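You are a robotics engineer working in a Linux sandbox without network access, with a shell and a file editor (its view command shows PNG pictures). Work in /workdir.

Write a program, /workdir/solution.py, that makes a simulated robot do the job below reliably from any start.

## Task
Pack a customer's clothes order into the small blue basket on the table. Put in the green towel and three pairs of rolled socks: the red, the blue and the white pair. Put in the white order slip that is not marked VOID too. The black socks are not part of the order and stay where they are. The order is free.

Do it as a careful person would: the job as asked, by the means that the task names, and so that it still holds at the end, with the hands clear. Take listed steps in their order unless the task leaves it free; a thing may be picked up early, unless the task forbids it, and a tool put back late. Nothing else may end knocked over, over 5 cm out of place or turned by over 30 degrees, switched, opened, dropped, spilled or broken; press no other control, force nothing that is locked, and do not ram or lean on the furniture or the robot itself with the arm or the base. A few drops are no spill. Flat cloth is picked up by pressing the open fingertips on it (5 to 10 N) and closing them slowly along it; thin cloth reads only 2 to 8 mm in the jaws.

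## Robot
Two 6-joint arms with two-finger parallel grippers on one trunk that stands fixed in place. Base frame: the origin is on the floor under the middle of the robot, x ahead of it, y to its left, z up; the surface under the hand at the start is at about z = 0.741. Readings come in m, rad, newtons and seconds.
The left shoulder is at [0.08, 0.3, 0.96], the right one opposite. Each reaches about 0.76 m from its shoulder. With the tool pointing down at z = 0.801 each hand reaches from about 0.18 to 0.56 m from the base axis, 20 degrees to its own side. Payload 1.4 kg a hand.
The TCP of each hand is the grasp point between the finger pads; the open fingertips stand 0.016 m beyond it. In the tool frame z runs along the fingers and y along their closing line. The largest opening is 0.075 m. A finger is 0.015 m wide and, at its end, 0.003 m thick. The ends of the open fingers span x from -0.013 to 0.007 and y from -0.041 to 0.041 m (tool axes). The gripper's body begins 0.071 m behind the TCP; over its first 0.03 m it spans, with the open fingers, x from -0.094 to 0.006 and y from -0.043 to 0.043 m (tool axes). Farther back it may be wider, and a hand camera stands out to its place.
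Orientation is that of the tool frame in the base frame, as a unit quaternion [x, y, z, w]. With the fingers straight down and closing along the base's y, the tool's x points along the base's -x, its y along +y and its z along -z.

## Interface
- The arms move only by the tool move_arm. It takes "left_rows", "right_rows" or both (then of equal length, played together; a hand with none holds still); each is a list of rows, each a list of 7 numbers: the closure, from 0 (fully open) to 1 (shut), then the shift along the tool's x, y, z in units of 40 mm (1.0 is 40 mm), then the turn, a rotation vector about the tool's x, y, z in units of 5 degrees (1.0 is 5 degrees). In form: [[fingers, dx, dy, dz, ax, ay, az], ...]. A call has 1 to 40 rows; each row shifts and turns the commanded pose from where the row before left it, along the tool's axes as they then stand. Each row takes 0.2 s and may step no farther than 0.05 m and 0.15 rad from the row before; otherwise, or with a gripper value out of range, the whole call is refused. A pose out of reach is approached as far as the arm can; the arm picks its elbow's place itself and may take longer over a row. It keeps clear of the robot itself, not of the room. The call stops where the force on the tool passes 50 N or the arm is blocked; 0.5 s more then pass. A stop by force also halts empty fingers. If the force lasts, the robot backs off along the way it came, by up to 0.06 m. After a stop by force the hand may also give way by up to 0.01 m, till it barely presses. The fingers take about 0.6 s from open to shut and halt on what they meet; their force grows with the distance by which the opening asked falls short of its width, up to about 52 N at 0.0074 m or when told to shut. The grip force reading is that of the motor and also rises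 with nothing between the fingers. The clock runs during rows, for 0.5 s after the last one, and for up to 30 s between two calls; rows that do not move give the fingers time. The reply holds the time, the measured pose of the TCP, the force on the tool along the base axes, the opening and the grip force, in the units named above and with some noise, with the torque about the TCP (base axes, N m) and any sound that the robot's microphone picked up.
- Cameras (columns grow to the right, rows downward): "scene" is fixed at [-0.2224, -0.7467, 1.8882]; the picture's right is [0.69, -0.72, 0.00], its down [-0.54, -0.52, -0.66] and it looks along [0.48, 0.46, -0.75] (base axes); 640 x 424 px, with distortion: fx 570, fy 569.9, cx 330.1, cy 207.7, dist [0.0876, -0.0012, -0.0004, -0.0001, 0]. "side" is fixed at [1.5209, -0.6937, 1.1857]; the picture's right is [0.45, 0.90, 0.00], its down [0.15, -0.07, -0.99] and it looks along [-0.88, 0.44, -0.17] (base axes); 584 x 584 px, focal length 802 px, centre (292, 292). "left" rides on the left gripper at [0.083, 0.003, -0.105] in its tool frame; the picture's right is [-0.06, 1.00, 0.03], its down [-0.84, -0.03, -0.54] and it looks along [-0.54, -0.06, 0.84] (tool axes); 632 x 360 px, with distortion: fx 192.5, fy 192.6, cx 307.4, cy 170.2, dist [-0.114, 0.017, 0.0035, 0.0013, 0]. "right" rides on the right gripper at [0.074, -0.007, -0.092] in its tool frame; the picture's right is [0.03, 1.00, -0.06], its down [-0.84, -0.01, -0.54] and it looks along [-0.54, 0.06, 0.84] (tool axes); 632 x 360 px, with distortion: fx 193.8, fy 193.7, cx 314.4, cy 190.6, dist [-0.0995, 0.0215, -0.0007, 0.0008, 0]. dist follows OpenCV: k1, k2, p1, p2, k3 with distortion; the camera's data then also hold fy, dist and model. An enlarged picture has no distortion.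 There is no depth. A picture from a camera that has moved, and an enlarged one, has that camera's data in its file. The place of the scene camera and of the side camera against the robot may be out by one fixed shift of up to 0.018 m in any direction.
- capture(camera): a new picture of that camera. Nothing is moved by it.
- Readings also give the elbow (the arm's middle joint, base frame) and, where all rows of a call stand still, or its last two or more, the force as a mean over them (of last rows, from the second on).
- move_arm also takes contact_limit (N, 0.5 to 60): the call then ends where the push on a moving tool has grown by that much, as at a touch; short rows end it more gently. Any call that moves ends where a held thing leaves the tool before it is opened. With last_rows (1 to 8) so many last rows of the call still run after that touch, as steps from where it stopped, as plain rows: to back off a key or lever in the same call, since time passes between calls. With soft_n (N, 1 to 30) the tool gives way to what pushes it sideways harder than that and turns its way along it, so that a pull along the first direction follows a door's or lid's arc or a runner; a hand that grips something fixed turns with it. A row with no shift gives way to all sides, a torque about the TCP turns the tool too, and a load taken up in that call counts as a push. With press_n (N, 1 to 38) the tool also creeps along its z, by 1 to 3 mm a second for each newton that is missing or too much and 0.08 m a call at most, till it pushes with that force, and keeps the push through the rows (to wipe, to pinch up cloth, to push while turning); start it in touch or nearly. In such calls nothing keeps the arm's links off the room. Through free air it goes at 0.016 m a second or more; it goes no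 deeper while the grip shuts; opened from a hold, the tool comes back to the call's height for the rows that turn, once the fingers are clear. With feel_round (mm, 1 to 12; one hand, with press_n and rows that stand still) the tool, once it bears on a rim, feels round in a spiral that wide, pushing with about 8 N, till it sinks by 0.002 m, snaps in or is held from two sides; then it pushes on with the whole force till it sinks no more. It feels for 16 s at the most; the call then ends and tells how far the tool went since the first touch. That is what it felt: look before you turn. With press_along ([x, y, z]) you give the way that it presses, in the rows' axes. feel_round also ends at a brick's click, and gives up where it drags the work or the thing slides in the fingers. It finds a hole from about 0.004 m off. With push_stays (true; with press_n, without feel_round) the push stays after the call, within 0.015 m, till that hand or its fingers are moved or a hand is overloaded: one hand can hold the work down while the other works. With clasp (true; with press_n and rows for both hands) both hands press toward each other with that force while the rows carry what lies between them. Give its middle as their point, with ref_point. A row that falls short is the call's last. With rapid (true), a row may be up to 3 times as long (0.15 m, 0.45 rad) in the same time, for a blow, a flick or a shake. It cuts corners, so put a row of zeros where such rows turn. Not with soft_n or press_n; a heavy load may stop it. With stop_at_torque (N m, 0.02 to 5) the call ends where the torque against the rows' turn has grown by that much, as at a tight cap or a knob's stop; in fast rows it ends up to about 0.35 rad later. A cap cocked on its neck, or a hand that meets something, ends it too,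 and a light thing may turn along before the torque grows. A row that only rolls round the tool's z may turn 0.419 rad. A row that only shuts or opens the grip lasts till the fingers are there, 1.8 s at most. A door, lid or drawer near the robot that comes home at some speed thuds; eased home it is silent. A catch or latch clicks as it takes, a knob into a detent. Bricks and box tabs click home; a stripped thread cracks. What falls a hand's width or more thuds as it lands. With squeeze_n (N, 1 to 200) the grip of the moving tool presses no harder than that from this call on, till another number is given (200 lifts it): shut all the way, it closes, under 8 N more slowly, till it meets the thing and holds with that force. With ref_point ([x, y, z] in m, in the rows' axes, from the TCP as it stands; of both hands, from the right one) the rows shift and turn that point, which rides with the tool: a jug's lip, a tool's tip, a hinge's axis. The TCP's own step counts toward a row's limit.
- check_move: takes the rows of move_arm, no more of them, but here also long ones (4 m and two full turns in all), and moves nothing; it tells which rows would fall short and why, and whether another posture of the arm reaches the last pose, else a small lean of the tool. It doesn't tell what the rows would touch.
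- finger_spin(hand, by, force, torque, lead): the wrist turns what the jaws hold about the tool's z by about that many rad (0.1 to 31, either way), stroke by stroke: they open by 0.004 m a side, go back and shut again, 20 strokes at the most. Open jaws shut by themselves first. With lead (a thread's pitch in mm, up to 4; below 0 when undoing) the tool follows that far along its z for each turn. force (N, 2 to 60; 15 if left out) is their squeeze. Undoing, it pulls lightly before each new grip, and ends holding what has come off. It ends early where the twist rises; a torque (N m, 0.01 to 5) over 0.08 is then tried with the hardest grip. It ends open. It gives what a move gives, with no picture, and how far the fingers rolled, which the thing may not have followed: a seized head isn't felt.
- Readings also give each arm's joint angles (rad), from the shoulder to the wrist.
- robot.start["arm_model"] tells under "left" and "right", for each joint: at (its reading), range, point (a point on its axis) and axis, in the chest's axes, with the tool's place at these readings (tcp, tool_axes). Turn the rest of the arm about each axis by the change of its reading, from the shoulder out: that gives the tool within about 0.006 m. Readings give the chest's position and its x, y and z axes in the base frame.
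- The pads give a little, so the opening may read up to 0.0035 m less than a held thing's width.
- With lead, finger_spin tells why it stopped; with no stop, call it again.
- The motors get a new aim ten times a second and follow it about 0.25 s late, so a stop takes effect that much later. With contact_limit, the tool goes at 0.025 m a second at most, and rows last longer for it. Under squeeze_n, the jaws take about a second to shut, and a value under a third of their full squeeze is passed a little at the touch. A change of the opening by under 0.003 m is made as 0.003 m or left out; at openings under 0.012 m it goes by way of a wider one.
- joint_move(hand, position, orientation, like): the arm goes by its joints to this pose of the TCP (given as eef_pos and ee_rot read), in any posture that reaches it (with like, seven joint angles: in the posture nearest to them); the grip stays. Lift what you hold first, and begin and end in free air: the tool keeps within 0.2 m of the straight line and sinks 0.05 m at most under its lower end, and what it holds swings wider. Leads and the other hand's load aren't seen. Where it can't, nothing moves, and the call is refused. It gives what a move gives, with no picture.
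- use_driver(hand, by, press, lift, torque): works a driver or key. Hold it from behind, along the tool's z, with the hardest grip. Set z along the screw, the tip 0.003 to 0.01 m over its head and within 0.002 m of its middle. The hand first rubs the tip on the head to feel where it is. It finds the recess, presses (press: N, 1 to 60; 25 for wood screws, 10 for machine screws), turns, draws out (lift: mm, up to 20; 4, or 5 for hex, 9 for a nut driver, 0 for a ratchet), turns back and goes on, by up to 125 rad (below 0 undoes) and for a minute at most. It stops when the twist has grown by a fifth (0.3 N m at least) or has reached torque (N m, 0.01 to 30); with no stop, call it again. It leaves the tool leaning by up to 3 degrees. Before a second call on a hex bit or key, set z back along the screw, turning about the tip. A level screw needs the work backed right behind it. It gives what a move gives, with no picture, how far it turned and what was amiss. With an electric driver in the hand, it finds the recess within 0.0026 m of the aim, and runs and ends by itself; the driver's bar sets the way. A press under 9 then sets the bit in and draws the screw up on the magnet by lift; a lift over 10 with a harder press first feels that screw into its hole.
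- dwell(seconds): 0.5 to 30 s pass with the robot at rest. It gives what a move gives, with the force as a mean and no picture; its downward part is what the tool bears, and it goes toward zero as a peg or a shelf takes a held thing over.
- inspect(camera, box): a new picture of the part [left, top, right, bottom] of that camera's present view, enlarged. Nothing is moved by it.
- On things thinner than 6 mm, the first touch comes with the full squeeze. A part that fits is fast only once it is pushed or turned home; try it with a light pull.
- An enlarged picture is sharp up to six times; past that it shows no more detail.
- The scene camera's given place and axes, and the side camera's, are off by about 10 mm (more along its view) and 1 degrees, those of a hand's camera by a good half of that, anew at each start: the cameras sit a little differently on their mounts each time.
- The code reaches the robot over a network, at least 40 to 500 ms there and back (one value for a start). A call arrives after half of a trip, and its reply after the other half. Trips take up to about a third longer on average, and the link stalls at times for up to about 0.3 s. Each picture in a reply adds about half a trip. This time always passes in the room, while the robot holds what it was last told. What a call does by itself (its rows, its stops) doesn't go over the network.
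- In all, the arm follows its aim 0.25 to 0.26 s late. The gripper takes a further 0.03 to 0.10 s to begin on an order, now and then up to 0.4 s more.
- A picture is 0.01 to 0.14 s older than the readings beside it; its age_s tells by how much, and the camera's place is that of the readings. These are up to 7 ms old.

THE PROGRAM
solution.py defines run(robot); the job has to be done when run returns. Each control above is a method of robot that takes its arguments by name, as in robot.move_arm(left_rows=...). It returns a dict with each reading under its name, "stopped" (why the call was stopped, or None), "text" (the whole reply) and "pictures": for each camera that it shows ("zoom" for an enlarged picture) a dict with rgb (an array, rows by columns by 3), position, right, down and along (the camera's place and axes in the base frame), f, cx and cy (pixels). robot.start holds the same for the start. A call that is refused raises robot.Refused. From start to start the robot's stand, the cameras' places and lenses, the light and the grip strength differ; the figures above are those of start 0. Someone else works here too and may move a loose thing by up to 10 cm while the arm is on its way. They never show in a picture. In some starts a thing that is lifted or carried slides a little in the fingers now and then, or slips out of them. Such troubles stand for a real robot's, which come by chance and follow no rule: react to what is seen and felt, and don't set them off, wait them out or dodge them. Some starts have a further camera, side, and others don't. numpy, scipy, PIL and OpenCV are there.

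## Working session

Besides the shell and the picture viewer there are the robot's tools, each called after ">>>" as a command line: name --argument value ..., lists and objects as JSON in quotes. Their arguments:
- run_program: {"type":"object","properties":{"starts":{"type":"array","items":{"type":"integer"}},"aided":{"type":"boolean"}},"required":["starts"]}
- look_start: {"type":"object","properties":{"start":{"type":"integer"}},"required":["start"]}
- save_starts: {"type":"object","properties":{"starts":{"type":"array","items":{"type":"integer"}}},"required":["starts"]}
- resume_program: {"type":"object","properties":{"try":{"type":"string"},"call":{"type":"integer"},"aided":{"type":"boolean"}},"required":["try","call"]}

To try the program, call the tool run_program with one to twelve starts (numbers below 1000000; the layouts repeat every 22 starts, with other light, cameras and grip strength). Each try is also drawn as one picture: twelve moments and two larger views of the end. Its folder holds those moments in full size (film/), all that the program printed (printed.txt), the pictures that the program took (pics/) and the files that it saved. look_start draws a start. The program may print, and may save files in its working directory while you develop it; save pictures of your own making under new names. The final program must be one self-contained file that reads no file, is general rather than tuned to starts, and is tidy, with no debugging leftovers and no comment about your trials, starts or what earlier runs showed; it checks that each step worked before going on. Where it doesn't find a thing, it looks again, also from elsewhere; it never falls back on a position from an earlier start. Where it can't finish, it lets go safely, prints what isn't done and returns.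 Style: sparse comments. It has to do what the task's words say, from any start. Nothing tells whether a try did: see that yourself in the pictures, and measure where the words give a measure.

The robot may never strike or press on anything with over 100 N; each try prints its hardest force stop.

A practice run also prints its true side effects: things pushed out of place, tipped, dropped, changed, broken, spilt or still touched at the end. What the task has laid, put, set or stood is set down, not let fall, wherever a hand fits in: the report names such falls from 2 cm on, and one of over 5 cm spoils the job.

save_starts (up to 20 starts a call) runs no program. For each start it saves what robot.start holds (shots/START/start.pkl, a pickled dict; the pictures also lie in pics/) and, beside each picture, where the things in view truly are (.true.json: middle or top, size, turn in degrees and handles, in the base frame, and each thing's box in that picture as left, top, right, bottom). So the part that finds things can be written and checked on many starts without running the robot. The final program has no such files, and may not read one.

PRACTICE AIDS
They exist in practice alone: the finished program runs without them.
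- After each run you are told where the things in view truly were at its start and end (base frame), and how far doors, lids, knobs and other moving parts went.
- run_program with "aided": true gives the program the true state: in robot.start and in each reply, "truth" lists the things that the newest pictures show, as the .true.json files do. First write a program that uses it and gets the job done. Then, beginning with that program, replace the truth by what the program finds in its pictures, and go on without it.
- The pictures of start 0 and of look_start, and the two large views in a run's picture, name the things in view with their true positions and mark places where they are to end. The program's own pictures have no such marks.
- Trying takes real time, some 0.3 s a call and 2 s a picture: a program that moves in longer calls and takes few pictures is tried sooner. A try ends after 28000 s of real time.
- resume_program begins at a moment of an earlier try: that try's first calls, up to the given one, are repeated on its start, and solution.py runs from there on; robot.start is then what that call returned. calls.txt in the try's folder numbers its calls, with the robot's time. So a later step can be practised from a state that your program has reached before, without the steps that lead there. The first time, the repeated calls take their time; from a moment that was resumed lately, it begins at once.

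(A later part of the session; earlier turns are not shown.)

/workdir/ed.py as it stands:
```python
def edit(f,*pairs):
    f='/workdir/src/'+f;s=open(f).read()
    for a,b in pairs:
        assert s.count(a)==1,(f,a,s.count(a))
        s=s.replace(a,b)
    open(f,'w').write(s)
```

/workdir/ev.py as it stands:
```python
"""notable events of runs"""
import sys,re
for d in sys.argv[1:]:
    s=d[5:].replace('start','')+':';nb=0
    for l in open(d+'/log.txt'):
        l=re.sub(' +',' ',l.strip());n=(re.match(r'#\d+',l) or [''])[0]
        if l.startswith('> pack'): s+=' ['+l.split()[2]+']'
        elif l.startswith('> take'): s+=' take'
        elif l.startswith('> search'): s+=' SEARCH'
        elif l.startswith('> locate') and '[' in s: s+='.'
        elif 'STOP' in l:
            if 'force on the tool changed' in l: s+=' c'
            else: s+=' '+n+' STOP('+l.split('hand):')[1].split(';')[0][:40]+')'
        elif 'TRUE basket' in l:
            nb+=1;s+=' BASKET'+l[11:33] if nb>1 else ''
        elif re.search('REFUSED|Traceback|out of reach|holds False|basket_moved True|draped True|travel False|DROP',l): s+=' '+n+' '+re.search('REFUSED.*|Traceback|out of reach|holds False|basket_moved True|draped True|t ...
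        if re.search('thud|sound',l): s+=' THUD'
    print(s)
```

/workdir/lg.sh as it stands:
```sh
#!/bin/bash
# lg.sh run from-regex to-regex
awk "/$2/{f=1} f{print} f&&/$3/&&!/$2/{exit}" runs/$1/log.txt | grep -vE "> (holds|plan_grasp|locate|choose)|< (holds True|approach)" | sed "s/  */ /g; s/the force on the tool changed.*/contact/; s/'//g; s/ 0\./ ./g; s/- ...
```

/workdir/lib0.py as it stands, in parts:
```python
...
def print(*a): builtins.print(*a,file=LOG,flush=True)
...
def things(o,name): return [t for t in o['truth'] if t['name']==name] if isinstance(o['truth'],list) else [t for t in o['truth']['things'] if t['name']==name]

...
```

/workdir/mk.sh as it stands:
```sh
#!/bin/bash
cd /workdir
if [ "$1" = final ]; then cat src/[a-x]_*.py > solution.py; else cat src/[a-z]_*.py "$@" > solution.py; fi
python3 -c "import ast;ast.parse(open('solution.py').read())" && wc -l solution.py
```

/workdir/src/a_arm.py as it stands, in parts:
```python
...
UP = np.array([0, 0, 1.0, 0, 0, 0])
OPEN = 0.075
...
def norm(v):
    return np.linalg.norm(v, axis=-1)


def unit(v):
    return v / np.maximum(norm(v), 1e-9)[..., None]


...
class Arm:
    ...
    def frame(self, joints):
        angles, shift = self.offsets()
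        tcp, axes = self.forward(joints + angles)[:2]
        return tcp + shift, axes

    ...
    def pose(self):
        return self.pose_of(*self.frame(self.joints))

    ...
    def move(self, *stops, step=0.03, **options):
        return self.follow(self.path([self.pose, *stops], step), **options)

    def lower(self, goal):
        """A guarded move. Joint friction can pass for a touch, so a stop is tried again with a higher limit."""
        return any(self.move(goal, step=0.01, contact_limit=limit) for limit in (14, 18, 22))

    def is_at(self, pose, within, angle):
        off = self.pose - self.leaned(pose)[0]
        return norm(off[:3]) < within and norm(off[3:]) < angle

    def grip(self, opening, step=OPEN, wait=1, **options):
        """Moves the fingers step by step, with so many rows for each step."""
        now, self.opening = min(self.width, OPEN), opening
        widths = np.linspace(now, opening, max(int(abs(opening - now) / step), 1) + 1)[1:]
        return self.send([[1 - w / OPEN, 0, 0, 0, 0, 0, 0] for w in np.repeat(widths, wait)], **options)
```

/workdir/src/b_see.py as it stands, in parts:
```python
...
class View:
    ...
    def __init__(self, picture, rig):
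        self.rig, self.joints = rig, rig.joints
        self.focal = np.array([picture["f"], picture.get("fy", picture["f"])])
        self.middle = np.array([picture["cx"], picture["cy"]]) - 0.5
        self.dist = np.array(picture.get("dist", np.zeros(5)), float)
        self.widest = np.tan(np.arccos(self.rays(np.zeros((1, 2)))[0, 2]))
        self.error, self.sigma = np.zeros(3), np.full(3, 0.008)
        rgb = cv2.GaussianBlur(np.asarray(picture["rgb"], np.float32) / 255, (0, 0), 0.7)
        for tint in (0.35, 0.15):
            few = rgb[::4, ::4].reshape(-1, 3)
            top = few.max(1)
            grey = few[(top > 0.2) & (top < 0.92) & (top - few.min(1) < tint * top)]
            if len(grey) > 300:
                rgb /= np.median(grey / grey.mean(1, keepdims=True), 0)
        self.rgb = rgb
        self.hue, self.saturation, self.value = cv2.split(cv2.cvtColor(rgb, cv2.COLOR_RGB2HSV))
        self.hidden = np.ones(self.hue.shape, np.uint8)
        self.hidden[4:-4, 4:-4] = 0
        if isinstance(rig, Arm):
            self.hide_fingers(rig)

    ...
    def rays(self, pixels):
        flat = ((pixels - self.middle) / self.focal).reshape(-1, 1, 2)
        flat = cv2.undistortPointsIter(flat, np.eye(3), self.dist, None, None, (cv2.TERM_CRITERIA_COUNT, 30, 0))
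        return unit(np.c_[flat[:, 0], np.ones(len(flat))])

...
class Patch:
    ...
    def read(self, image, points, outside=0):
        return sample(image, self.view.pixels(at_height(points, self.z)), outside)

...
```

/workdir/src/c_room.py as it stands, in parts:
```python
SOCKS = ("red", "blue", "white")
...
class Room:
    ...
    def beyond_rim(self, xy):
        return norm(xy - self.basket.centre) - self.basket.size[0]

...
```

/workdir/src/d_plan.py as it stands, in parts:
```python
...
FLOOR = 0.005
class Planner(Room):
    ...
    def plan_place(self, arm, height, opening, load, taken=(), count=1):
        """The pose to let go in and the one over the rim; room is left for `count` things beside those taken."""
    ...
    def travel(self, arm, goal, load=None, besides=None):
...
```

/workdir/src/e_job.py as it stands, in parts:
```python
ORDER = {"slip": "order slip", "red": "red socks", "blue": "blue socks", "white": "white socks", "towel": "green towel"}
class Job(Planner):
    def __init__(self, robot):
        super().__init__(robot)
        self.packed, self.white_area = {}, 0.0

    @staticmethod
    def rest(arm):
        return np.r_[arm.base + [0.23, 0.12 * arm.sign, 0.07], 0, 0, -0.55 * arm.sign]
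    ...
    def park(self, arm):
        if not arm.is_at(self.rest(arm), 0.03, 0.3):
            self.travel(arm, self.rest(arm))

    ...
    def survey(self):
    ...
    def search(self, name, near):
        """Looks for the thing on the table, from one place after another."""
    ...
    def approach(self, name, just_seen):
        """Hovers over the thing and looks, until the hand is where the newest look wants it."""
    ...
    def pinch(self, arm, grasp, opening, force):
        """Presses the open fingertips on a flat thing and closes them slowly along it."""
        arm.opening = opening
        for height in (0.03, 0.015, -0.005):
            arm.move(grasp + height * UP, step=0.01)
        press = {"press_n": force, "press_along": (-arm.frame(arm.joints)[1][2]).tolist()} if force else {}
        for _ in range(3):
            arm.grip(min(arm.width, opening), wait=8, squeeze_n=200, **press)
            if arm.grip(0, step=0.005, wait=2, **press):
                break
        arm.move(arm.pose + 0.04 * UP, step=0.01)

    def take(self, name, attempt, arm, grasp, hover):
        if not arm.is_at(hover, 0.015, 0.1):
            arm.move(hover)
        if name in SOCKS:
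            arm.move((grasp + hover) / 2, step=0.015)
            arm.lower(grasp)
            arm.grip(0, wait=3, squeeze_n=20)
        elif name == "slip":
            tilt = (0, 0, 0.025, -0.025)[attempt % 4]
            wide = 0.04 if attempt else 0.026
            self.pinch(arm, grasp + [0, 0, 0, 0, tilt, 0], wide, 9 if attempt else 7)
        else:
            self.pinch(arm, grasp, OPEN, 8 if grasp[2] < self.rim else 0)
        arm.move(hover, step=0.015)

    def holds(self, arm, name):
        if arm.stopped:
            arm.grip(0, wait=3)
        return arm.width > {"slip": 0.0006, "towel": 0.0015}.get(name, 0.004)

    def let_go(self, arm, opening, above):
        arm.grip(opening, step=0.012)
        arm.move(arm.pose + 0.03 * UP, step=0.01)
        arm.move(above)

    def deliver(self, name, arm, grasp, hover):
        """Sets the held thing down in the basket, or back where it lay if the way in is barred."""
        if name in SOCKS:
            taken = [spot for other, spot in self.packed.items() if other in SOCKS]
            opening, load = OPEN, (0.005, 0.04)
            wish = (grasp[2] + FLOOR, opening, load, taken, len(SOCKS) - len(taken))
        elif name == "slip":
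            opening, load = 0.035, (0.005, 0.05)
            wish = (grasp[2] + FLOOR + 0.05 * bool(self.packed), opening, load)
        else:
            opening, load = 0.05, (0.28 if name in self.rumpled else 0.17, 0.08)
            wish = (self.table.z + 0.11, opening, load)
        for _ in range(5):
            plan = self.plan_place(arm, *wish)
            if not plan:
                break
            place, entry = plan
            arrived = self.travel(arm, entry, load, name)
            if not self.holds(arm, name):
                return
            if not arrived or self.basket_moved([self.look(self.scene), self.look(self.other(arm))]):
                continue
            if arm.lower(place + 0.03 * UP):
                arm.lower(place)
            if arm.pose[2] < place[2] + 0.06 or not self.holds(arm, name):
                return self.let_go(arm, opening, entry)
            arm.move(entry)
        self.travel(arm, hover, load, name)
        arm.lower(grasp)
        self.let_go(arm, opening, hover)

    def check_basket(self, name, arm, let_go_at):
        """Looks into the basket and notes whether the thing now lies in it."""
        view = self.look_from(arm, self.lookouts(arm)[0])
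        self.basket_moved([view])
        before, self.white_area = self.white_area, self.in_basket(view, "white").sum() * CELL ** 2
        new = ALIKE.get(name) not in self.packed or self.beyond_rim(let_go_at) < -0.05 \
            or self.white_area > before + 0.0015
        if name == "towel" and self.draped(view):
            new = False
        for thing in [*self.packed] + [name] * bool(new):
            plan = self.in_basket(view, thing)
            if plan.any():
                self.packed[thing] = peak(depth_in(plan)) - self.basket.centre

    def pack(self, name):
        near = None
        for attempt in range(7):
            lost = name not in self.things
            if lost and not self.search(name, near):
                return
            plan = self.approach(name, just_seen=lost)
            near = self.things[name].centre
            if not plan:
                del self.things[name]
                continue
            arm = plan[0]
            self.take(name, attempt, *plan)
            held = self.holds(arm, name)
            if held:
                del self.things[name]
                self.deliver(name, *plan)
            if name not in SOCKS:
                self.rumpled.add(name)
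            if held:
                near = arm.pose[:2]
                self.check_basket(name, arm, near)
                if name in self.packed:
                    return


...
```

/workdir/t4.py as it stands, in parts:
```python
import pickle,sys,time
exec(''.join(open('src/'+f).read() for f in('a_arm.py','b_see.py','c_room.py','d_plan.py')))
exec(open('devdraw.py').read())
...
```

View /workdir/v/a.png

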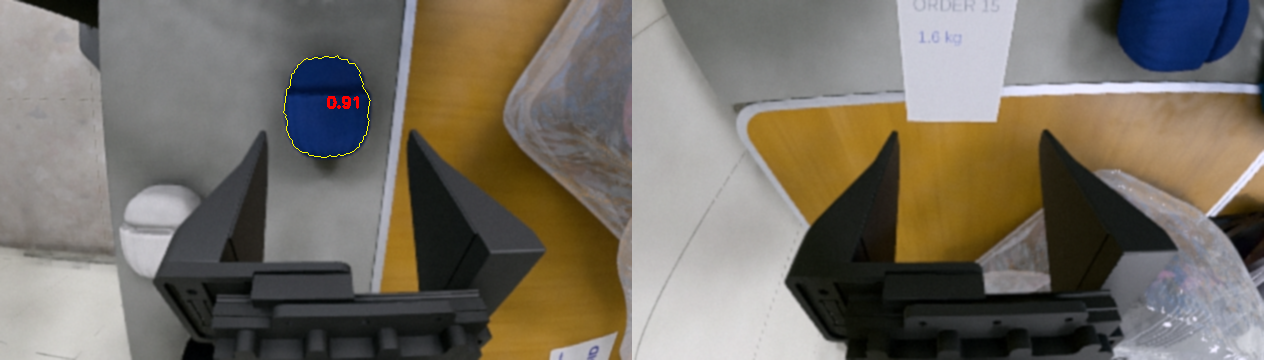

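```bash
cd /workdir && python3 - <<'E'
from ed import edit
edit('b_see.py',
('''        self.widest = np.tan(np.arccos(self.rays(np.zeros((1, 2)))[0, 2]))
''','''        radii = np.linspace(0, 3, 300)
        distorted = radii * np.polyval([*self.dist[[4, 1, 0]], 1], radii ** 2)
        self.widest = radii[np.minimum(distorted, 1.05 * norm(self.middle / self.focal)).argmax()]
'''))
edit('e_job.py',
('''        self.packed, self.white_area = {}, 0.0
''','''        self.packed, self.white_area = {}, 0.0
        self.tries = dict.fromkeys(ORDER, 0)
        self.last_place, self.in_hand = {}, None
'''),
('''        press = {"press_n": force, "press_along": (-arm.frame(arm.joints)[1][2]).tolist()} if force else {}
        for _ in range(3):
            arm.grip(min(arm.width, opening), wait=8, squeeze_n=200, **press)
            if arm.grip(0, step=0.005, wait=2, **press):
                break
''','''        # The soft arm gives outward under a push, so the push slants inward.
        slant = unit(np.r_[0.4 * unit(arm.base[:2] - grasp[:2]), -1]) @ arm.frame(arm.joints)[1]
        press = {"press_n": force, "press_along": slant.tolist()} if force else {}
        for _ in range(5):
            arm.grip(min(arm.width, opening), wait=8, squeeze_n=200, **press)
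            if arm.grip(0, step=0.0035, **press):
                break
'''),
('''    def take(self, name, attempt, arm, grasp, hover):
        if not arm.is_at(hover, 0.015, 0.1):
            arm.move(hover)
''','''    def take(self, name, arm, grasp, hover):
        attempt = self.tries[name]
        self.tries[name] += 1
        self.in_hand = name, arm, grasp, hover
        if not arm.is_at(hover, 0.015, 0.1):
            arm.move(hover)
'''),
('''        arm.grip(opening, step=0.012)
        arm.move(arm.pose + 0.03 * UP, step=0.01)
        arm.move(above)

    def deliver(self, name, arm, grasp, hover):
        """Sets the held thing down in the basket, or back where it lay if the way in is barred."""
''','''        arm.grip(opening, step=0.012)
        self.in_hand = None
        arm.move(arm.pose + 0.03 * UP, step=0.01)
        arm.move(above)

    def put_back(self):
        """Sets down whatever is still in the hand where it was taken from."""
        if self.in_hand:
            name, arm, grasp, hover = self.in_hand
            self.travel(arm, hover, self.load(name), name)
            arm.lower(grasp)
            self.let_go(arm, OPEN, hover)

    def load(self, name):
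        if name == "towel":
            return 0.28 if self.tries[name] > 1 else 0.17, 0.08
        return 0.005, 0.04 if name in SOCKS else 0.05

    def deliver(self, name, arm, grasp):
        """Sets the held thing down in the basket, unless it is lost or the way in is barred."""
        load = self.load(name)
'''),
('''            opening, load = OPEN, (0.005, 0.04)
            wish = (grasp[2] + FLOOR, opening, load, taken, len(SOCKS) - len(taken))
        elif name == "slip":
            opening, load = 0.035, (0.005, 0.05)
            wish = (grasp[2] + FLOOR + 0.05 * bool(self.packed), opening, load)
        else:
            opening, load = 0.05, (0.28 if name in self.rumpled else 0.17, 0.08)
            wish = (self.table.z + 0.11, opening, load)
        for _ in range(5):
            plan = self.plan_place(arm, *wish)
            if not plan:
                break
''','''            height, opening, room = grasp[2] + FLOOR, OPEN, (taken, len(SOCKS) - len(taken))
        elif name == "slip":
            height, opening, room = grasp[2] + FLOOR + 0.05 * bool(self.packed), 0.035, ()
        else:
            height, opening, room = self.table.z + 0.11, 0.05, ()
        for _ in range(5):
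            plan = self.plan_place(arm, height, opening, load, *room)
            if not plan:
                return
'''),
('''            if not self.holds(arm, name):
                return
            if not arrived''','''            if not self.holds(arm, name):
                return
            if not arrived'''),
('''            arm.move(entry)
        self.travel(arm, hover, load, name)
        arm.lower(grasp)
        self.let_go(arm, opening, hover)
''','''            arm.move(entry)
'''),
('''        return arm.width > {"slip": 0.0006, "towel": 0.0015}.get(name, 0.004)
''','''        if arm.width < {"slip": 0.0006, "towel": 0.0015}.get(name, 0.004):
            self.in_hand = None
        return self.in_hand is not None
'''))
s=open('src/e_job.py').read()
s=s[:s.index('    def pack(self')]+'''    def try_packing(self, name):
        """One try at finding the thing and putting it in. False if it isn't to be found."""
        lost = name not in self.things
        if lost and not self.search(name, self.last_place.get(name)):
            return False
        plan = self.approach(name, just_seen=lost)
        self.last_place[name] = self.things[name].centre
        if not plan:
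            del self.things[name]
            return True
        arm, grasp, hover = plan
        self.take(name, arm, grasp, hover)
        if name not in SOCKS:
            self.rumpled.add(name)
        if self.holds(arm, name):
            del self.things[name]
            self.deliver(name, arm, grasp)
            self.put_back()
            self.last_place[name] = arm.pose[:2]
            self.check_basket(name, arm)
        return True

    def pack(self, name):
        for _ in range(8):
            try:
                self.put_back()
                if name in self.packed or not self.try_packing(name):
                    return
            except (self.robot.Refused, ValueError, cv2.error) as error:
                print(f"A try at the {ORDER[name]} broke off: {error}")


def run(robot):
    job = Job(robot)
    try:
        if job.survey():
            for name in ORDER:
                job.pack(name)
            job.put_back()
            for arm in job.arms:
                job.park(arm)
    except robot.Refused as error:
        print(f"The robot refused a move: {error}")
    left = [label for name, label in ORDER.items() if name not in job.packed]
    print("Not packed: " + ", ".join(left) if left else "The order is packed.")
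'''
s=s.replace('def check_basket(self, name, arm, let_go_at):','def check_basket(self, name, arm):').replace('self.beyond_rim(let_go_at)','self.beyond_rim(self.last_place[name])')
open('src/e_job.py','w').write(s)
E
python3 t4.py 0 3 7 13 15 | cut -c1-220; ./mk.sh
```

```text
0  slip r [-0.    0.    0.22]  red r [-0.01  0.12  1.66]  blue r [-0.01  0.12  1.64]  white r [-0.    0.   -0.79]  towel l [-0.    0.   -0.01] t0.7
   [65.  0. 40.] [ 0.28 -0.25  1.8 ] 0.034   [-42.  24.  35.] [ 0.    0.25 -1.2 ] 0.035   [  0. -65.  34.] [-0.14 -0.25  1.2 ] 0.028  T [0. 0.] [ 0.14  0.   -1.8 ] 0.30  T [0. 0.] [ 0.14  0.   -1.8 ] 0.41
3  slip r [-0.    0.    0.28]  red r [-0.    0.24  1.57]  blue r [-0.04  0.48  1.66]  white r [-0.    0.   -1.05]  towel l [-0.    0.    0.02] t0.7
   [65.  0. 40.] [ 0.28 -0.25  1.8 ] 0.032   [-24.  42.  34.] [ 0.    0.25 -1.8 ] 0.036   [  0. -65.  34.] [-0.14 -0.25  1.2 ] 0.025  T [0. 0.] [ 0.14  0.   -1.2 ] 0.30  T [0. 0.] [ 0.14  0.   -1.2 ] 0.41
7  slip r [0.24 0.03 0.13]  red r [-0.03  0.24  1.7 ]  blue r [-0.02  0.24  1.66]  white r [-0.    0.   -0.96]  towel l [-0.  0.  0.] t0.6
   [ 56. -33.  35.] [ 0.14 -0.25  1.8 ] 0.032   [-24.  42.  35.] [ 0.    0.25 -1.2 ] 0.038   [-33. -56.  34.] [-0.14 -0.25  1.2 ] 0.030  T [0. 0.] [ 0.28  0.   -1.8 ] 0.30  T [0. 0.] [ 0.28  0.   -1.8 ] 0.41
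13  slip r [0.24 0.03 0.12]  red r [-0.03  0.24  1.7 ]  blue r [-0.05  0.36  1.73]  white r [-0.    0.   -1.01]  towel l [0.12 0.02 0.14] t0.6
   [ 42. -24.  35.] [ 0.14 -0.25  1.8 ] 0.034   [-24.  42.  34.] [ 0.    0.25 -1.8 ] 0.031   [-33. -56.  34.] [-0.14 -0.25  1.2 ] 0.020  T [0. 0.] [0.42 0.   1.8 ] 0.30  T [0. 0.] [0.42 0.   1.8 ] 0.41
15  slip r [-0.    0.    0.03]  red r [0.05 0.23 1.34]  blue r [0.03 0.24 1.45]  white r [-0.   0.  -1.1]  towel l [-0.    0.    0.01] t0.7
   [56. 32. 40.] [0.28 0.   1.8 ] 0.032   [-56.  32.  34.] [ 0.    0.25 -1.8 ] 0.036   [  0. -48.  35.] [ 0.   -0.25  1.2 ] 0.033  T [0. 0.] [ 0.14  0.   -1.2 ] 0.30  T [0. 0.] [ 0.14  0.   -1.2 ] 0.41
1173 solution.py
```

>>> run_program --starts '[200,201,202,203,204,205,206,207,208,209]'

```text
start 200: the program ran to its end; ended at 310 s after 113 calls; force stops 0; side effects: none; picture: runs/011_start200/film.png
truly, at the start (base frame, m): order slip middle [0.506, -0.317, 0.662], its own corners [[0.561, -0.362, 0.662], [0.566, -0.281, 0.662], [0.452, -0.272, 0.662], [0.446, -0.354, 0.662]], 100% lying open; small basket middle [0.468, 0.085, 0.758], turned 90.0 degrees; green towel middle [0.464, 0.43, 0.667], its own corners [[0.324, 0.286, 0.665], [0.325, 0.574, 0.665], [0.325, 0.574, 0.67], [0.325, 0.286, 0.67]], 53% lying open; rolled socks middle [0.334, -0.165, 0.686]; rolled socks middle [0.468, -0.165, 0.686]; rolled socks middle [0.334, -0.28, 0.686]; rolled socks middle [0.372, -0.433, 0.686]
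truly, at the end (base frame, m): order slip middle [0.481, 0.103, 0.671], its own corners [[0.496, 0.038, 0.667], [0.544, 0.095, 0.671], [0.474, 0.165, 0.672], [0.419, 0.123, 0.669]], 84% lying open; small basket middle [0.468, 0.085, 0.758], turned 90.0 degrees; green towel middle [0.469, 0.079, 0.722], its own corners [[0.401, 0.123, 0.67], [0.461, 0.11, 0.696], [0.437, 0.111, 0.718], [0.351, 0.101, 0.669]], 14% lying open; rolled socks middle [0.538, 0.126, 0.69]; rolled socks middle [0.436, 0.148, 0.692]; rolled socks middle [0.491, 0.041, 0.691]; rolled socks middle [0.372, -0.433, 0.686]
The order is packed.

start 201: the program ran to its end; ended at 321 s after 110 calls; force stops 0; side effects: none; picture: runs/011_start201/film.png
truly, at the start (base frame, m): order slip middle [0.511, -0.444, 0.663], its own corners [[0.567, -0.485, 0.662], [0.568, -0.405, 0.662], [0.454, -0.404, 0.662], [0.453, -0.484, 0.662]], 100% lying open; small basket middle [0.45, -0.05, 0.762], turned 93.0 degrees; green towel middle [0.426, 0.29, 0.667], its own corners [[0.297, 0.141, 0.665], [0.281, 0.424, 0.665], [0.281, 0.424, 0.67], [0.297, 0.141, 0.67]], 53% lying open; rolled socks middle [0.332, -0.304, 0.685]; rolled socks middle [0.464, -0.296, 0.685]; rolled socks middle [0.338, -0.417, 0.685]; rolled socks middle [0.385, -0.567, 0.685]; folded pyjama trousers middle [0.812, -0.248, 0.76]; striped scarf middle [0.827, -0.229, 0.798], its own corners [[0.676, -0.242, 0.774], [0.744, -0.103, 0.764], [0.743, -0.101, 0.779], [0.672, -0.242, 0.794]], 26% lying open; clear plastic bag middle [0.837, -0.252, 0.749]
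truly, at the end (base frame, m): order slip middle [0.436, -0.063, 0.675], its own corners [[0.393, -0.016, 0.684], [0.375, -0.079, 0.683], [0.479, -0.112, 0.667], [0.495, -0.044, 0.667]], 77% lying open; small basket middle [0.45, -0.05, 0.762], turned 93.0 degrees; green towel middle [0.445, -0.047, 0.711], its own corners [[0.488, -0.019, 0.669], [0.545, -0.022, 0.676], [0.553, 0.0, 0.67], [0.467, -0.019, 0.67]], 19% lying open; rolled socks middle [0.533, -0.058, 0.69]; rolled socks middle [0.425, 0.002, 0.69]; rolled socks middle [0.449, -0.106, 0.691]; rolled socks middle [0.385, -0.567, 0.685]
The order is packed.

start 202: the program ran to its end; ended at 311 s after 110 calls; force stops 0; side effects: none; picture: runs/011_start202/film.png
truly, at the start (base frame, m): order slip middle [0.467, -0.457, 0.681], its own corners [[0.518, -0.506, 0.681], [0.53, -0.425, 0.681], [0.415, -0.408, 0.681], [0.403, -0.49, 0.681]], 100% lying open; small basket middle [0.457, -0.048, 0.784], turned 86.0 degrees; green towel middle [0.478, 0.301, 0.686], its own corners [[0.327, 0.166, 0.684], [0.348, 0.456, 0.684], [0.348, 0.456, 0.689], [0.327, 0.166, 0.689]], 53% lying open; rolled socks middle [0.304, -0.291, 0.705]; rolled socks middle [0.439, -0.301, 0.705]; rolled socks middle [0.295, -0.407, 0.705]; rolled socks middle [0.323, -0.565, 0.705]; folded pyjama trousers middle [0.8, -0.298, 0.782]; striped scarf middle [0.817, -0.28, 0.821], its own corners [[0.662, -0.273, 0.796], [0.749, -0.141, 0.786], [0.749, -0.139, 0.802], [0.657, -0.272, 0.817]], 26% lying open; clear plastic bag middle [0.824, -0.305, 0.769]; folded joggers middle [0.808, -0.295, 0.753]; folded jumper middle [0.804, -0.308, 0.726]; folded vest middle [0.827, -0.299, 0.807]
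truly, at the end (base frame, m): order slip middle [0.466, -0.036, 0.693], its own corners [[0.423, 0.016, 0.686], [0.405, -0.063, 0.686], [0.513, -0.083, 0.705], [0.52, -0.02, 0.708]], 81% lying open; small basket middle [0.457, -0.048, 0.784], turned 86.0 degrees; green towel middle [0.459, -0.045, 0.737], its own corners [[0.472, 0.009, 0.72], [0.535, -0.01, 0.715], [0.575, -0.004, 0.689], [0.471, 0.016, 0.719]], 16% lying open; rolled socks middle [0.546, -0.05, 0.71]; rolled socks middle [0.436, -0.005, 0.711]; rolled socks middle [0.461, -0.103, 0.709]; rolled socks middle [0.323, -0.565, 0.705]
The order is packed.

start 203: the program ran to its end; ended at 339 s after 112 calls; force stops 0; side effects: none; picture: runs/011_start203/film.png
truly, at the start (base frame, m): order slip middle [0.525, -0.441, 0.654], its own corners [[0.574, -0.488, 0.653], [0.586, -0.411, 0.653], [0.476, -0.394, 0.653], [0.464, -0.471, 0.653]], 100% lying open; small basket middle [0.521, -0.051, 0.746], turned 85.0 degrees; green towel middle [0.545, 0.281, 0.658], its own corners [[0.399, 0.154, 0.656], [0.423, 0.431, 0.656], [0.423, 0.431, 0.661], [0.399, 0.154, 0.661]], 53% lying open; rolled socks middle [0.372, -0.281, 0.676]; rolled socks middle [0.501, -0.292, 0.676]; rolled socks middle [0.362, -0.391, 0.676]
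truly, at the end (base frame, m): order slip middle [0.539, -0.067, 0.662], its own corners [[0.503, -0.017, 0.658], [0.479, -0.064, 0.659], [0.566, -0.125, 0.669], [0.599, -0.056, 0.658]], 80% lying open; small basket middle [0.532, -0.039, 0.746], turned 85.0 degrees; green towel middle [0.532, -0.04, 0.707], its own corners [[0.517, -0.016, 0.708], [0.559, -0.03, 0.702], [0.575, -0.005, 0.698], [0.516, -0.01, 0.711]], 17% lying open; rolled socks middle [0.572, 0.031, 0.68]; rolled socks middle [0.595, -0.069, 0.681]; rolled socks middle [0.523, -0.015, 0.681]; rolled socks middle [0.387, -0.542, 0.676]
truly, parts that move: tape holder's roller turns from -3600 (shut) to 3600 (open) degrees: -3600 at the start, -3600 to -3600 on the way, -3600 at the end
The order is packed.

start 204: the program ran to its end; ended at 375 s after 111 calls; force stops 0; side effects: none; picture: runs/011_start204/film.png
truly, at the start (base frame, m): order slip middle [0.523, -0.44, 0.741], its own corners [[0.586, -0.484, 0.74], [0.586, -0.395, 0.74], [0.46, -0.395, 0.74], [0.46, -0.484, 0.74]], 100% lying open; small basket middle [0.45, -0.003, 0.84], turned 94.0 degrees; green towel middle [0.418, 0.373, 0.746], its own corners [[0.277, 0.205, 0.743], [0.255, 0.519, 0.743], [0.255, 0.519, 0.749], [0.278, 0.205, 0.749]], 53% lying open; rolled socks middle [0.323, -0.287, 0.766]; rolled socks middle [0.469, -0.276, 0.766]; rolled socks middle [0.332, -0.412, 0.766]; rolled socks middle [0.386, -0.577, 0.766]
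truly, at the end (base frame, m): order slip middle [0.443, -0.028, 0.75], its own corners [[0.417, 0.04, 0.751], [0.372, -0.017, 0.75], [0.459, -0.099, 0.746], [0.516, -0.031, 0.747]], 89% lying open; small basket middle [0.456, -0.004, 0.84], turned 94.0 degrees; green towel middle [0.447, -0.007, 0.811], its own corners [[0.426, -0.009, 0.765], [0.433, 0.014, 0.774], [0.475, 0.031, 0.796], [0.431, -0.027, 0.751]], 12% lying open; rolled socks middle [0.54, -0.002, 0.771]; rolled socks middle [0.457, 0.05, 0.771]; rolled socks middle [0.455, -0.067, 0.773]; rolled socks middle [0.386, -0.577, 0.766]
The order is packed.

start 205: the program ran to its end; ended at 320 s after 114 calls; force stops 0; side effects: none; picture: runs/011_start205/film.png
truly, at the start (base frame, m): order slip middle [0.545, -0.506, 0.725], its own corners [[0.604, -0.554, 0.725], [0.61, -0.467, 0.725], [0.486, -0.458, 0.725], [0.48, -0.545, 0.725]], 100% lying open; small basket middle [0.504, -0.073, 0.831], turned 90.0 degrees; green towel middle [0.499, 0.299, 0.73], its own corners [[0.349, 0.144, 0.728], [0.349, 0.453, 0.728], [0.349, 0.453, 0.734], [0.349, 0.144, 0.734]], 53% lying open; rolled socks middle [0.359, -0.342, 0.75]; rolled socks middle [0.504, -0.342, 0.75]; rolled socks middle [0.359, -0.466, 0.75]; rolled socks middle [0.401, -0.631, 0.75]
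truly, at the end (base frame, m): order slip middle [0.504, -0.065, 0.737], its own corners [[0.571, -0.064, 0.759], [0.528, -0.001, 0.73], [0.431, -0.067, 0.743], [0.489, -0.13, 0.73]], 84% lying open; small basket middle [0.504, -0.073, 0.831], turned 90.0 degrees; green towel middle [0.501, -0.087, 0.8], its own corners [[0.467, -0.103, 0.786], [0.475, -0.093, 0.787], [0.476, -0.045, 0.756], [0.465, -0.117, 0.787]], 14% lying open; rolled socks middle [0.576, -0.112, 0.755]; rolled socks middle [0.518, -0.009, 0.755]; rolled socks middle [0.482, -0.113, 0.757]; rolled socks middle [0.401, -0.631, 0.75]
The order is packed.

start 206: the program ran to its end; ended at 310 s after 110 calls; force stops 0; side effects: none; picture: runs/011_start206/film.png
truly, at the start (base frame, m): order slip middle [0.43, -0.367, 0.745], its own corners [[0.488, -0.42, 0.745], [0.5, -0.33, 0.745], [0.373, -0.314, 0.745], [0.361, -0.404, 0.745]], 100% lying open; small basket middle [0.413, 0.083, 0.851], turned 87.0 degrees; green towel middle [0.43, 0.468, 0.75], its own corners [[0.266, 0.316, 0.747], [0.284, 0.636, 0.747], [0.284, 0.636, 0.754], [0.266, 0.316, 0.754]], 53% lying open; rolled socks middle [0.248, -0.186, 0.771]; rolled socks middle [0.397, -0.195, 0.771]; rolled socks middle [0.241, -0.314, 0.771]; rolled socks middle [0.274, -0.487, 0.771]; folded pyjama trousers middle [0.794, -0.186, 0.858]; folded joggers middle [0.803, -0.183, 0.826]; clear plastic bag middle [0.821, -0.193, 0.843]; folded jumper middle [0.799, -0.197, 0.795]; striped scarf middle [0.813, -0.166, 0.901], its own corners [[0.642, -0.161, 0.873], [0.735, -0.014, 0.864], [0.735, -0.012, 0.881], [0.637, -0.16, 0.896]], 26% lying open; folded pyjama top middle [0.804, -0.189, 0.762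]; folded vest middle [0.824, -0.187, 0.885]
truly, at the end (base frame, m): order slip middle [0.407, 0.07, 0.757], its own corners [[0.358, 0.131, 0.752], [0.394, 0.059, 0.769], [0.426, -0.001, 0.758], [0.473, 0.075, 0.75]], 67% lying open; small basket middle [0.413, 0.083, 0.851], turned 87.0 degrees; green towel middle [0.402, 0.081, 0.822], its own corners [[0.317, 0.123, 0.8], [0.377, 0.085, 0.809], [0.388, 0.108, 0.806], [0.283, 0.077, 0.753]], 17% lying open; rolled socks middle [0.459, 0.16, 0.776]; rolled socks middle [0.459, 0.05, 0.776]; rolled socks middle [0.35, 0.09, 0.779]; rolled socks middle [0.274, -0.487, 0.771]
The order is packed.

start 207: the program ran to its end; ended at 353 s after 116 calls; force stops 0; side effects: none; picture: runs/011_start207/film.png
truly, at the start (base frame, m): order slip middle [0.488, -0.433, 0.743], its own corners [[0.543, -0.488, 0.742], [0.558, -0.4, 0.742], [0.434, -0.378, 0.742], [0.418, -0.466, 0.742]], 100% lying open; small basket middle [0.493, 0.012, 0.846], turned 84.0 degrees; green towel middle [0.529, 0.39, 0.748], its own corners [[0.359, 0.249, 0.745], [0.393, 0.564, 0.745], [0.393, 0.564, 0.751], [0.36, 0.249, 0.751]], 53% lying open; rolled socks middle [0.317, -0.246, 0.768]; rolled socks middle [0.464, -0.262, 0.768]; rolled socks middle [0.304, -0.372, 0.768]; rolled socks middle [0.328, -0.544, 0.768]
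truly, at the end (base frame, m): order slip middle [0.479, 0.009, 0.751], its own corners [[0.509, 0.079, 0.749], [0.423, 0.056, 0.747], [0.448, -0.057, 0.756], [0.53, -0.045, 0.748]], 94% lying open; small basket middle [0.494, 0.014, 0.846], turned 84.0 degrees; green towel middle [0.503, 0.013, 0.809], its own corners [[0.508, 0.057, 0.759], [0.547, 0.041, 0.784], [0.549, 0.049, 0.804], [0.484, 0.035, 0.753]], 12% lying open; rolled socks middle [0.534, 0.092, 0.773]; rolled socks middle [0.561, -0.014, 0.773]; rolled socks middle [0.444, 0.037, 0.774]; rolled socks middle [0.328, -0.544, 0.768]
The order is packed.

start 208: the program ran to its end; ended at 346 s after 111 calls; force stops 0; side effects: none; picture: runs/011_start208/film.png
truly, at the start (base frame, m): order slip middle [0.513, -0.513, 0.642], its own corners [[0.561, -0.562, 0.642], [0.575, -0.484, 0.642], [0.465, -0.465, 0.642], [0.452, -0.543, 0.642]], 100% lying open; small basket middle [0.516, -0.123, 0.729], turned 84.0 degrees; green towel middle [0.546, 0.208, 0.646], its own corners [[0.398, 0.084, 0.644], [0.426, 0.36, 0.644], [0.426, 0.36, 0.65], [0.398, 0.084, 0.65]], 53% lying open; rolled socks middle [0.363, -0.35, 0.664]; rolled socks middle [0.492, -0.363, 0.664]; rolled socks middle [0.352, -0.461, 0.664]
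truly, at the end (base frame, m): order slip middle [0.532, -0.128, 0.648], its own corners [[0.519, -0.062, 0.647], [0.471, -0.123, 0.649], [0.538, -0.193, 0.647], [0.597, -0.141, 0.646]], 97% lying open; small basket middle [0.516, -0.123, 0.729], turned 84.0 degrees; green towel middle [0.519, -0.127, 0.7], its own corners [[0.48, -0.168, 0.693], [0.481, -0.152, 0.69], [0.47, -0.096, 0.658], [0.497, -0.226, 0.648]], 20% lying open; rolled socks middle [0.58, -0.152, 0.669]; rolled socks middle [0.497, -0.075, 0.669]; rolled socks middle [0.5, -0.17, 0.668]; rolled socks middle [0.373, -0.612, 0.664]
truly, parts that move: tape holder's roller turns from -3600 (shut) to 3600 (open) degrees: -3600 at the start, -3600 to -3600 on the way, -3600 at the end
The order is packed.

start 209: the program ran to its end; ended at 313 s after 111 calls; force stops 0; side effects: none; picture: runs/011_start209/film.png
truly, at the start (base frame, m): order slip middle [0.526, -0.519, 0.673], its own corners [[0.576, -0.567, 0.672], [0.588, -0.488, 0.672], [0.476, -0.47, 0.672], [0.463, -0.55, 0.672]], 100% lying open; small basket middle [0.521, -0.118, 0.766], turned 85.0 degrees; green towel middle [0.545, 0.223, 0.677], its own corners [[0.395, 0.092, 0.675], [0.419, 0.376, 0.675], [0.419, 0.376, 0.68], [0.395, 0.092, 0.68]], 53% lying open; rolled socks middle [0.368, -0.354, 0.695]; rolled socks middle [0.5, -0.365, 0.695]; rolled socks middle [0.358, -0.468, 0.695]; rolled socks middle [0.384, -0.623, 0.695]
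truly, at the end (base frame, m): order slip middle [0.528, -0.136, 0.682], its own corners [[0.505, -0.077, 0.677], [0.471, -0.114, 0.68], [0.538, -0.2, 0.695], [0.589, -0.151, 0.677]], 77% lying open; small basket middle [0.521, -0.118, 0.766], turned 85.0 degrees; green towel middle [0.505, -0.105, 0.723], its own corners [[0.482, -0.127, 0.709], [0.496, -0.115, 0.721], [0.477, -0.091, 0.723], [0.443, -0.202, 0.681]], 16% lying open; rolled socks middle [0.594, -0.144, 0.7]; rolled socks middle [0.501, -0.073, 0.7]; rolled socks middle [0.503, -0.167, 0.7]; rolled socks middle [0.384, -0.623, 0.695]
truly, parts that move: tape holder's roller turns from -3600 (shut) to 3600 (open) degrees: -3600 at the start, -3600 to -3600 on the way, -3600 at the end
The order is packed.
```

```bash
cd /workdir && python3 ev.py runs/011_*; ./lg.sh 011_start203 "take slip" "> deliver" 200; ./lg.sh 011_start209 "take slip" "> deliver" 200; grep -B4 -A1 "TRUE basket" runs/010_start107/log.txt | tail -7 | cut -c1-200; cp -r src src_011
```

```text
011_200: [slip]. take c c [red]. take c [blue]. take c [white]. take c c [towel]. take c
011_201: [slip]. take [red]. take [blue]. take [white]. take [towel]. take c
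011_202: [slip]. take [red]. take [blue]. take [white]. take [towel]. take #94 STOP( the held thing left the tool) c
011_203: [slip]. take [red]. take c [blue]. take [white]. take  BASKET_MOVED TRUE c [towel]. take c
011_204: [slip]. take [red]. take [blue]. take c [white]. take [towel]. take c
011_205: [slip]. take c [red]. take [blue]. take c [white]. take c [towel]. take c c
011_206: [slip]. take c [red]. take c [blue]. take c [white]. take c [towel]. take
011_207: [slip]. take #25 STOP( the held thing left the tool) c [red]. take c c [blue]. take c [white]. take [towel]. take #100 STOP( the held thing left the tool) c
011_208: [slip]. take [red]. take [blue]. take [white]. take [towel]. take c
011_209: [slip]. take c [red]. take [blue]. take [white]. take [towel]. take c c
 > take slip right [ .525 -.446 .666 .119 .016 .13 ] [ .488 -.44 .767 .119 .017 .14 ]
 > pinch right [ .525 -.446 .666 .119 .016 .13 ] .026 7
 #21 t56 r n9 [ .524 -.445 .047 .118 .019 .123] w .0257 g .0 F [-6.7, 3.1, 2.7] 
 #22 t58 r n2 [ .524 -.445 .032 .114 .018 .118] w .0257 g .0 F [2.0, -.1, .1] 
 #23 t59 r n3 [ .529 -.447 .023 .13 .017 .116] w .0257 g .0 F [-6.1, 1.5, 5.6] 
 #24 t61 r n8 {squeeze_n: 200, press_n: 7} [ .528 -.446 .022 .132 .017 .117] w .0257 g .1 F [6.1, -2.4, 9.1] 
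 #25 t69 r n7 {press_n: 7} [ .531 -.448 .022 .157 .015 .116] w .0016 g 21.5 F [4.3, -.8, 12.0] 
 #26 t71 r n5 [ .521 -.444 .024 .129 .014 .111] w .0016 g 22.2 F [4.9, -1.3, -1.2] 
 #27 t73 r n7 [ .486 -.437 .113 .102 .013 .114] w .0016 g 21.7 F [7.1, -1.4, -1.6] 
 > deliver slip right [ .525 -.446 .666 .119 .016 .13 ]
 > take slip right [ .524 -.523 .688 .23 .068 .282] [ .477 -.516 .782 .228 .075 .31 ]
 > pinch right [ .524 -.523 .688 .23 .068 .282] .026 7
 #21 t52 r n9 [ .521 -.524 .044 .234 .073 .275] w .0266 g .2 F [-10.9, 5.8, 2.9] 
 #22 t53 r n2 [ .523 -.522 .032 .219 .067 .268] w .0266 g .1 F [-7.0, 2.5, .8] 
 #23 t54 r n2 [ .53 -.526 .021 .249 .066 .272] w .0235 g .0 F [4.8, -2.1, 2.3] 
 #24 t57 r n8 {squeeze_n: 200, press_n: 7} [ .53 -.526 .019 .261 .064 .275] w .0227 g .6 F [.7, -.9, 8.7] 
 #25 t64 r n6 {press_n: 7} [ .536 -.528 .018 .298 .062 .273] w .0015 g 24.6 F [1.9, -2.2, 11.0] 
 #26 t66 r n5 [ .524 -.522 .021 .26 .061 .272] w .0015 g 24.7 F [4.9, -2.6, -1.5] 
 #27 t68 r n7 [ .473 -.512 .106 .196 .065 .293] w .0015 g 24.3 F [8.5, -3.9, -2.5] 
 > deliver slip right [ .524 -.523 .688 .23 .068 .282]
--
          TRUE sock [ 0.494 -0.012  0.687] {'top_z': 0.718}
    > let_go right 0.075 [ 0.487 -0.059  0.936  0.14   0.25  -1.8  ]
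      #76 t222 r n4  [ 0.493 -0.012  0.035  0.141  0.239 -1.798] w 0.075 g 0.0 F [0.1, 0.1, 0.1]  
            TRUE slip [ 0.471 -0.064  0.665] {'lies_open': 0.72, 'top_z': 0.696}
            TRUE basket [ 0.495 -0.06   0.748] {'foot_top_z': [0.651, 0.844]}
            TRUE sock [ 0.583 -0.067  0.679] {'top_z': 0.703}
```

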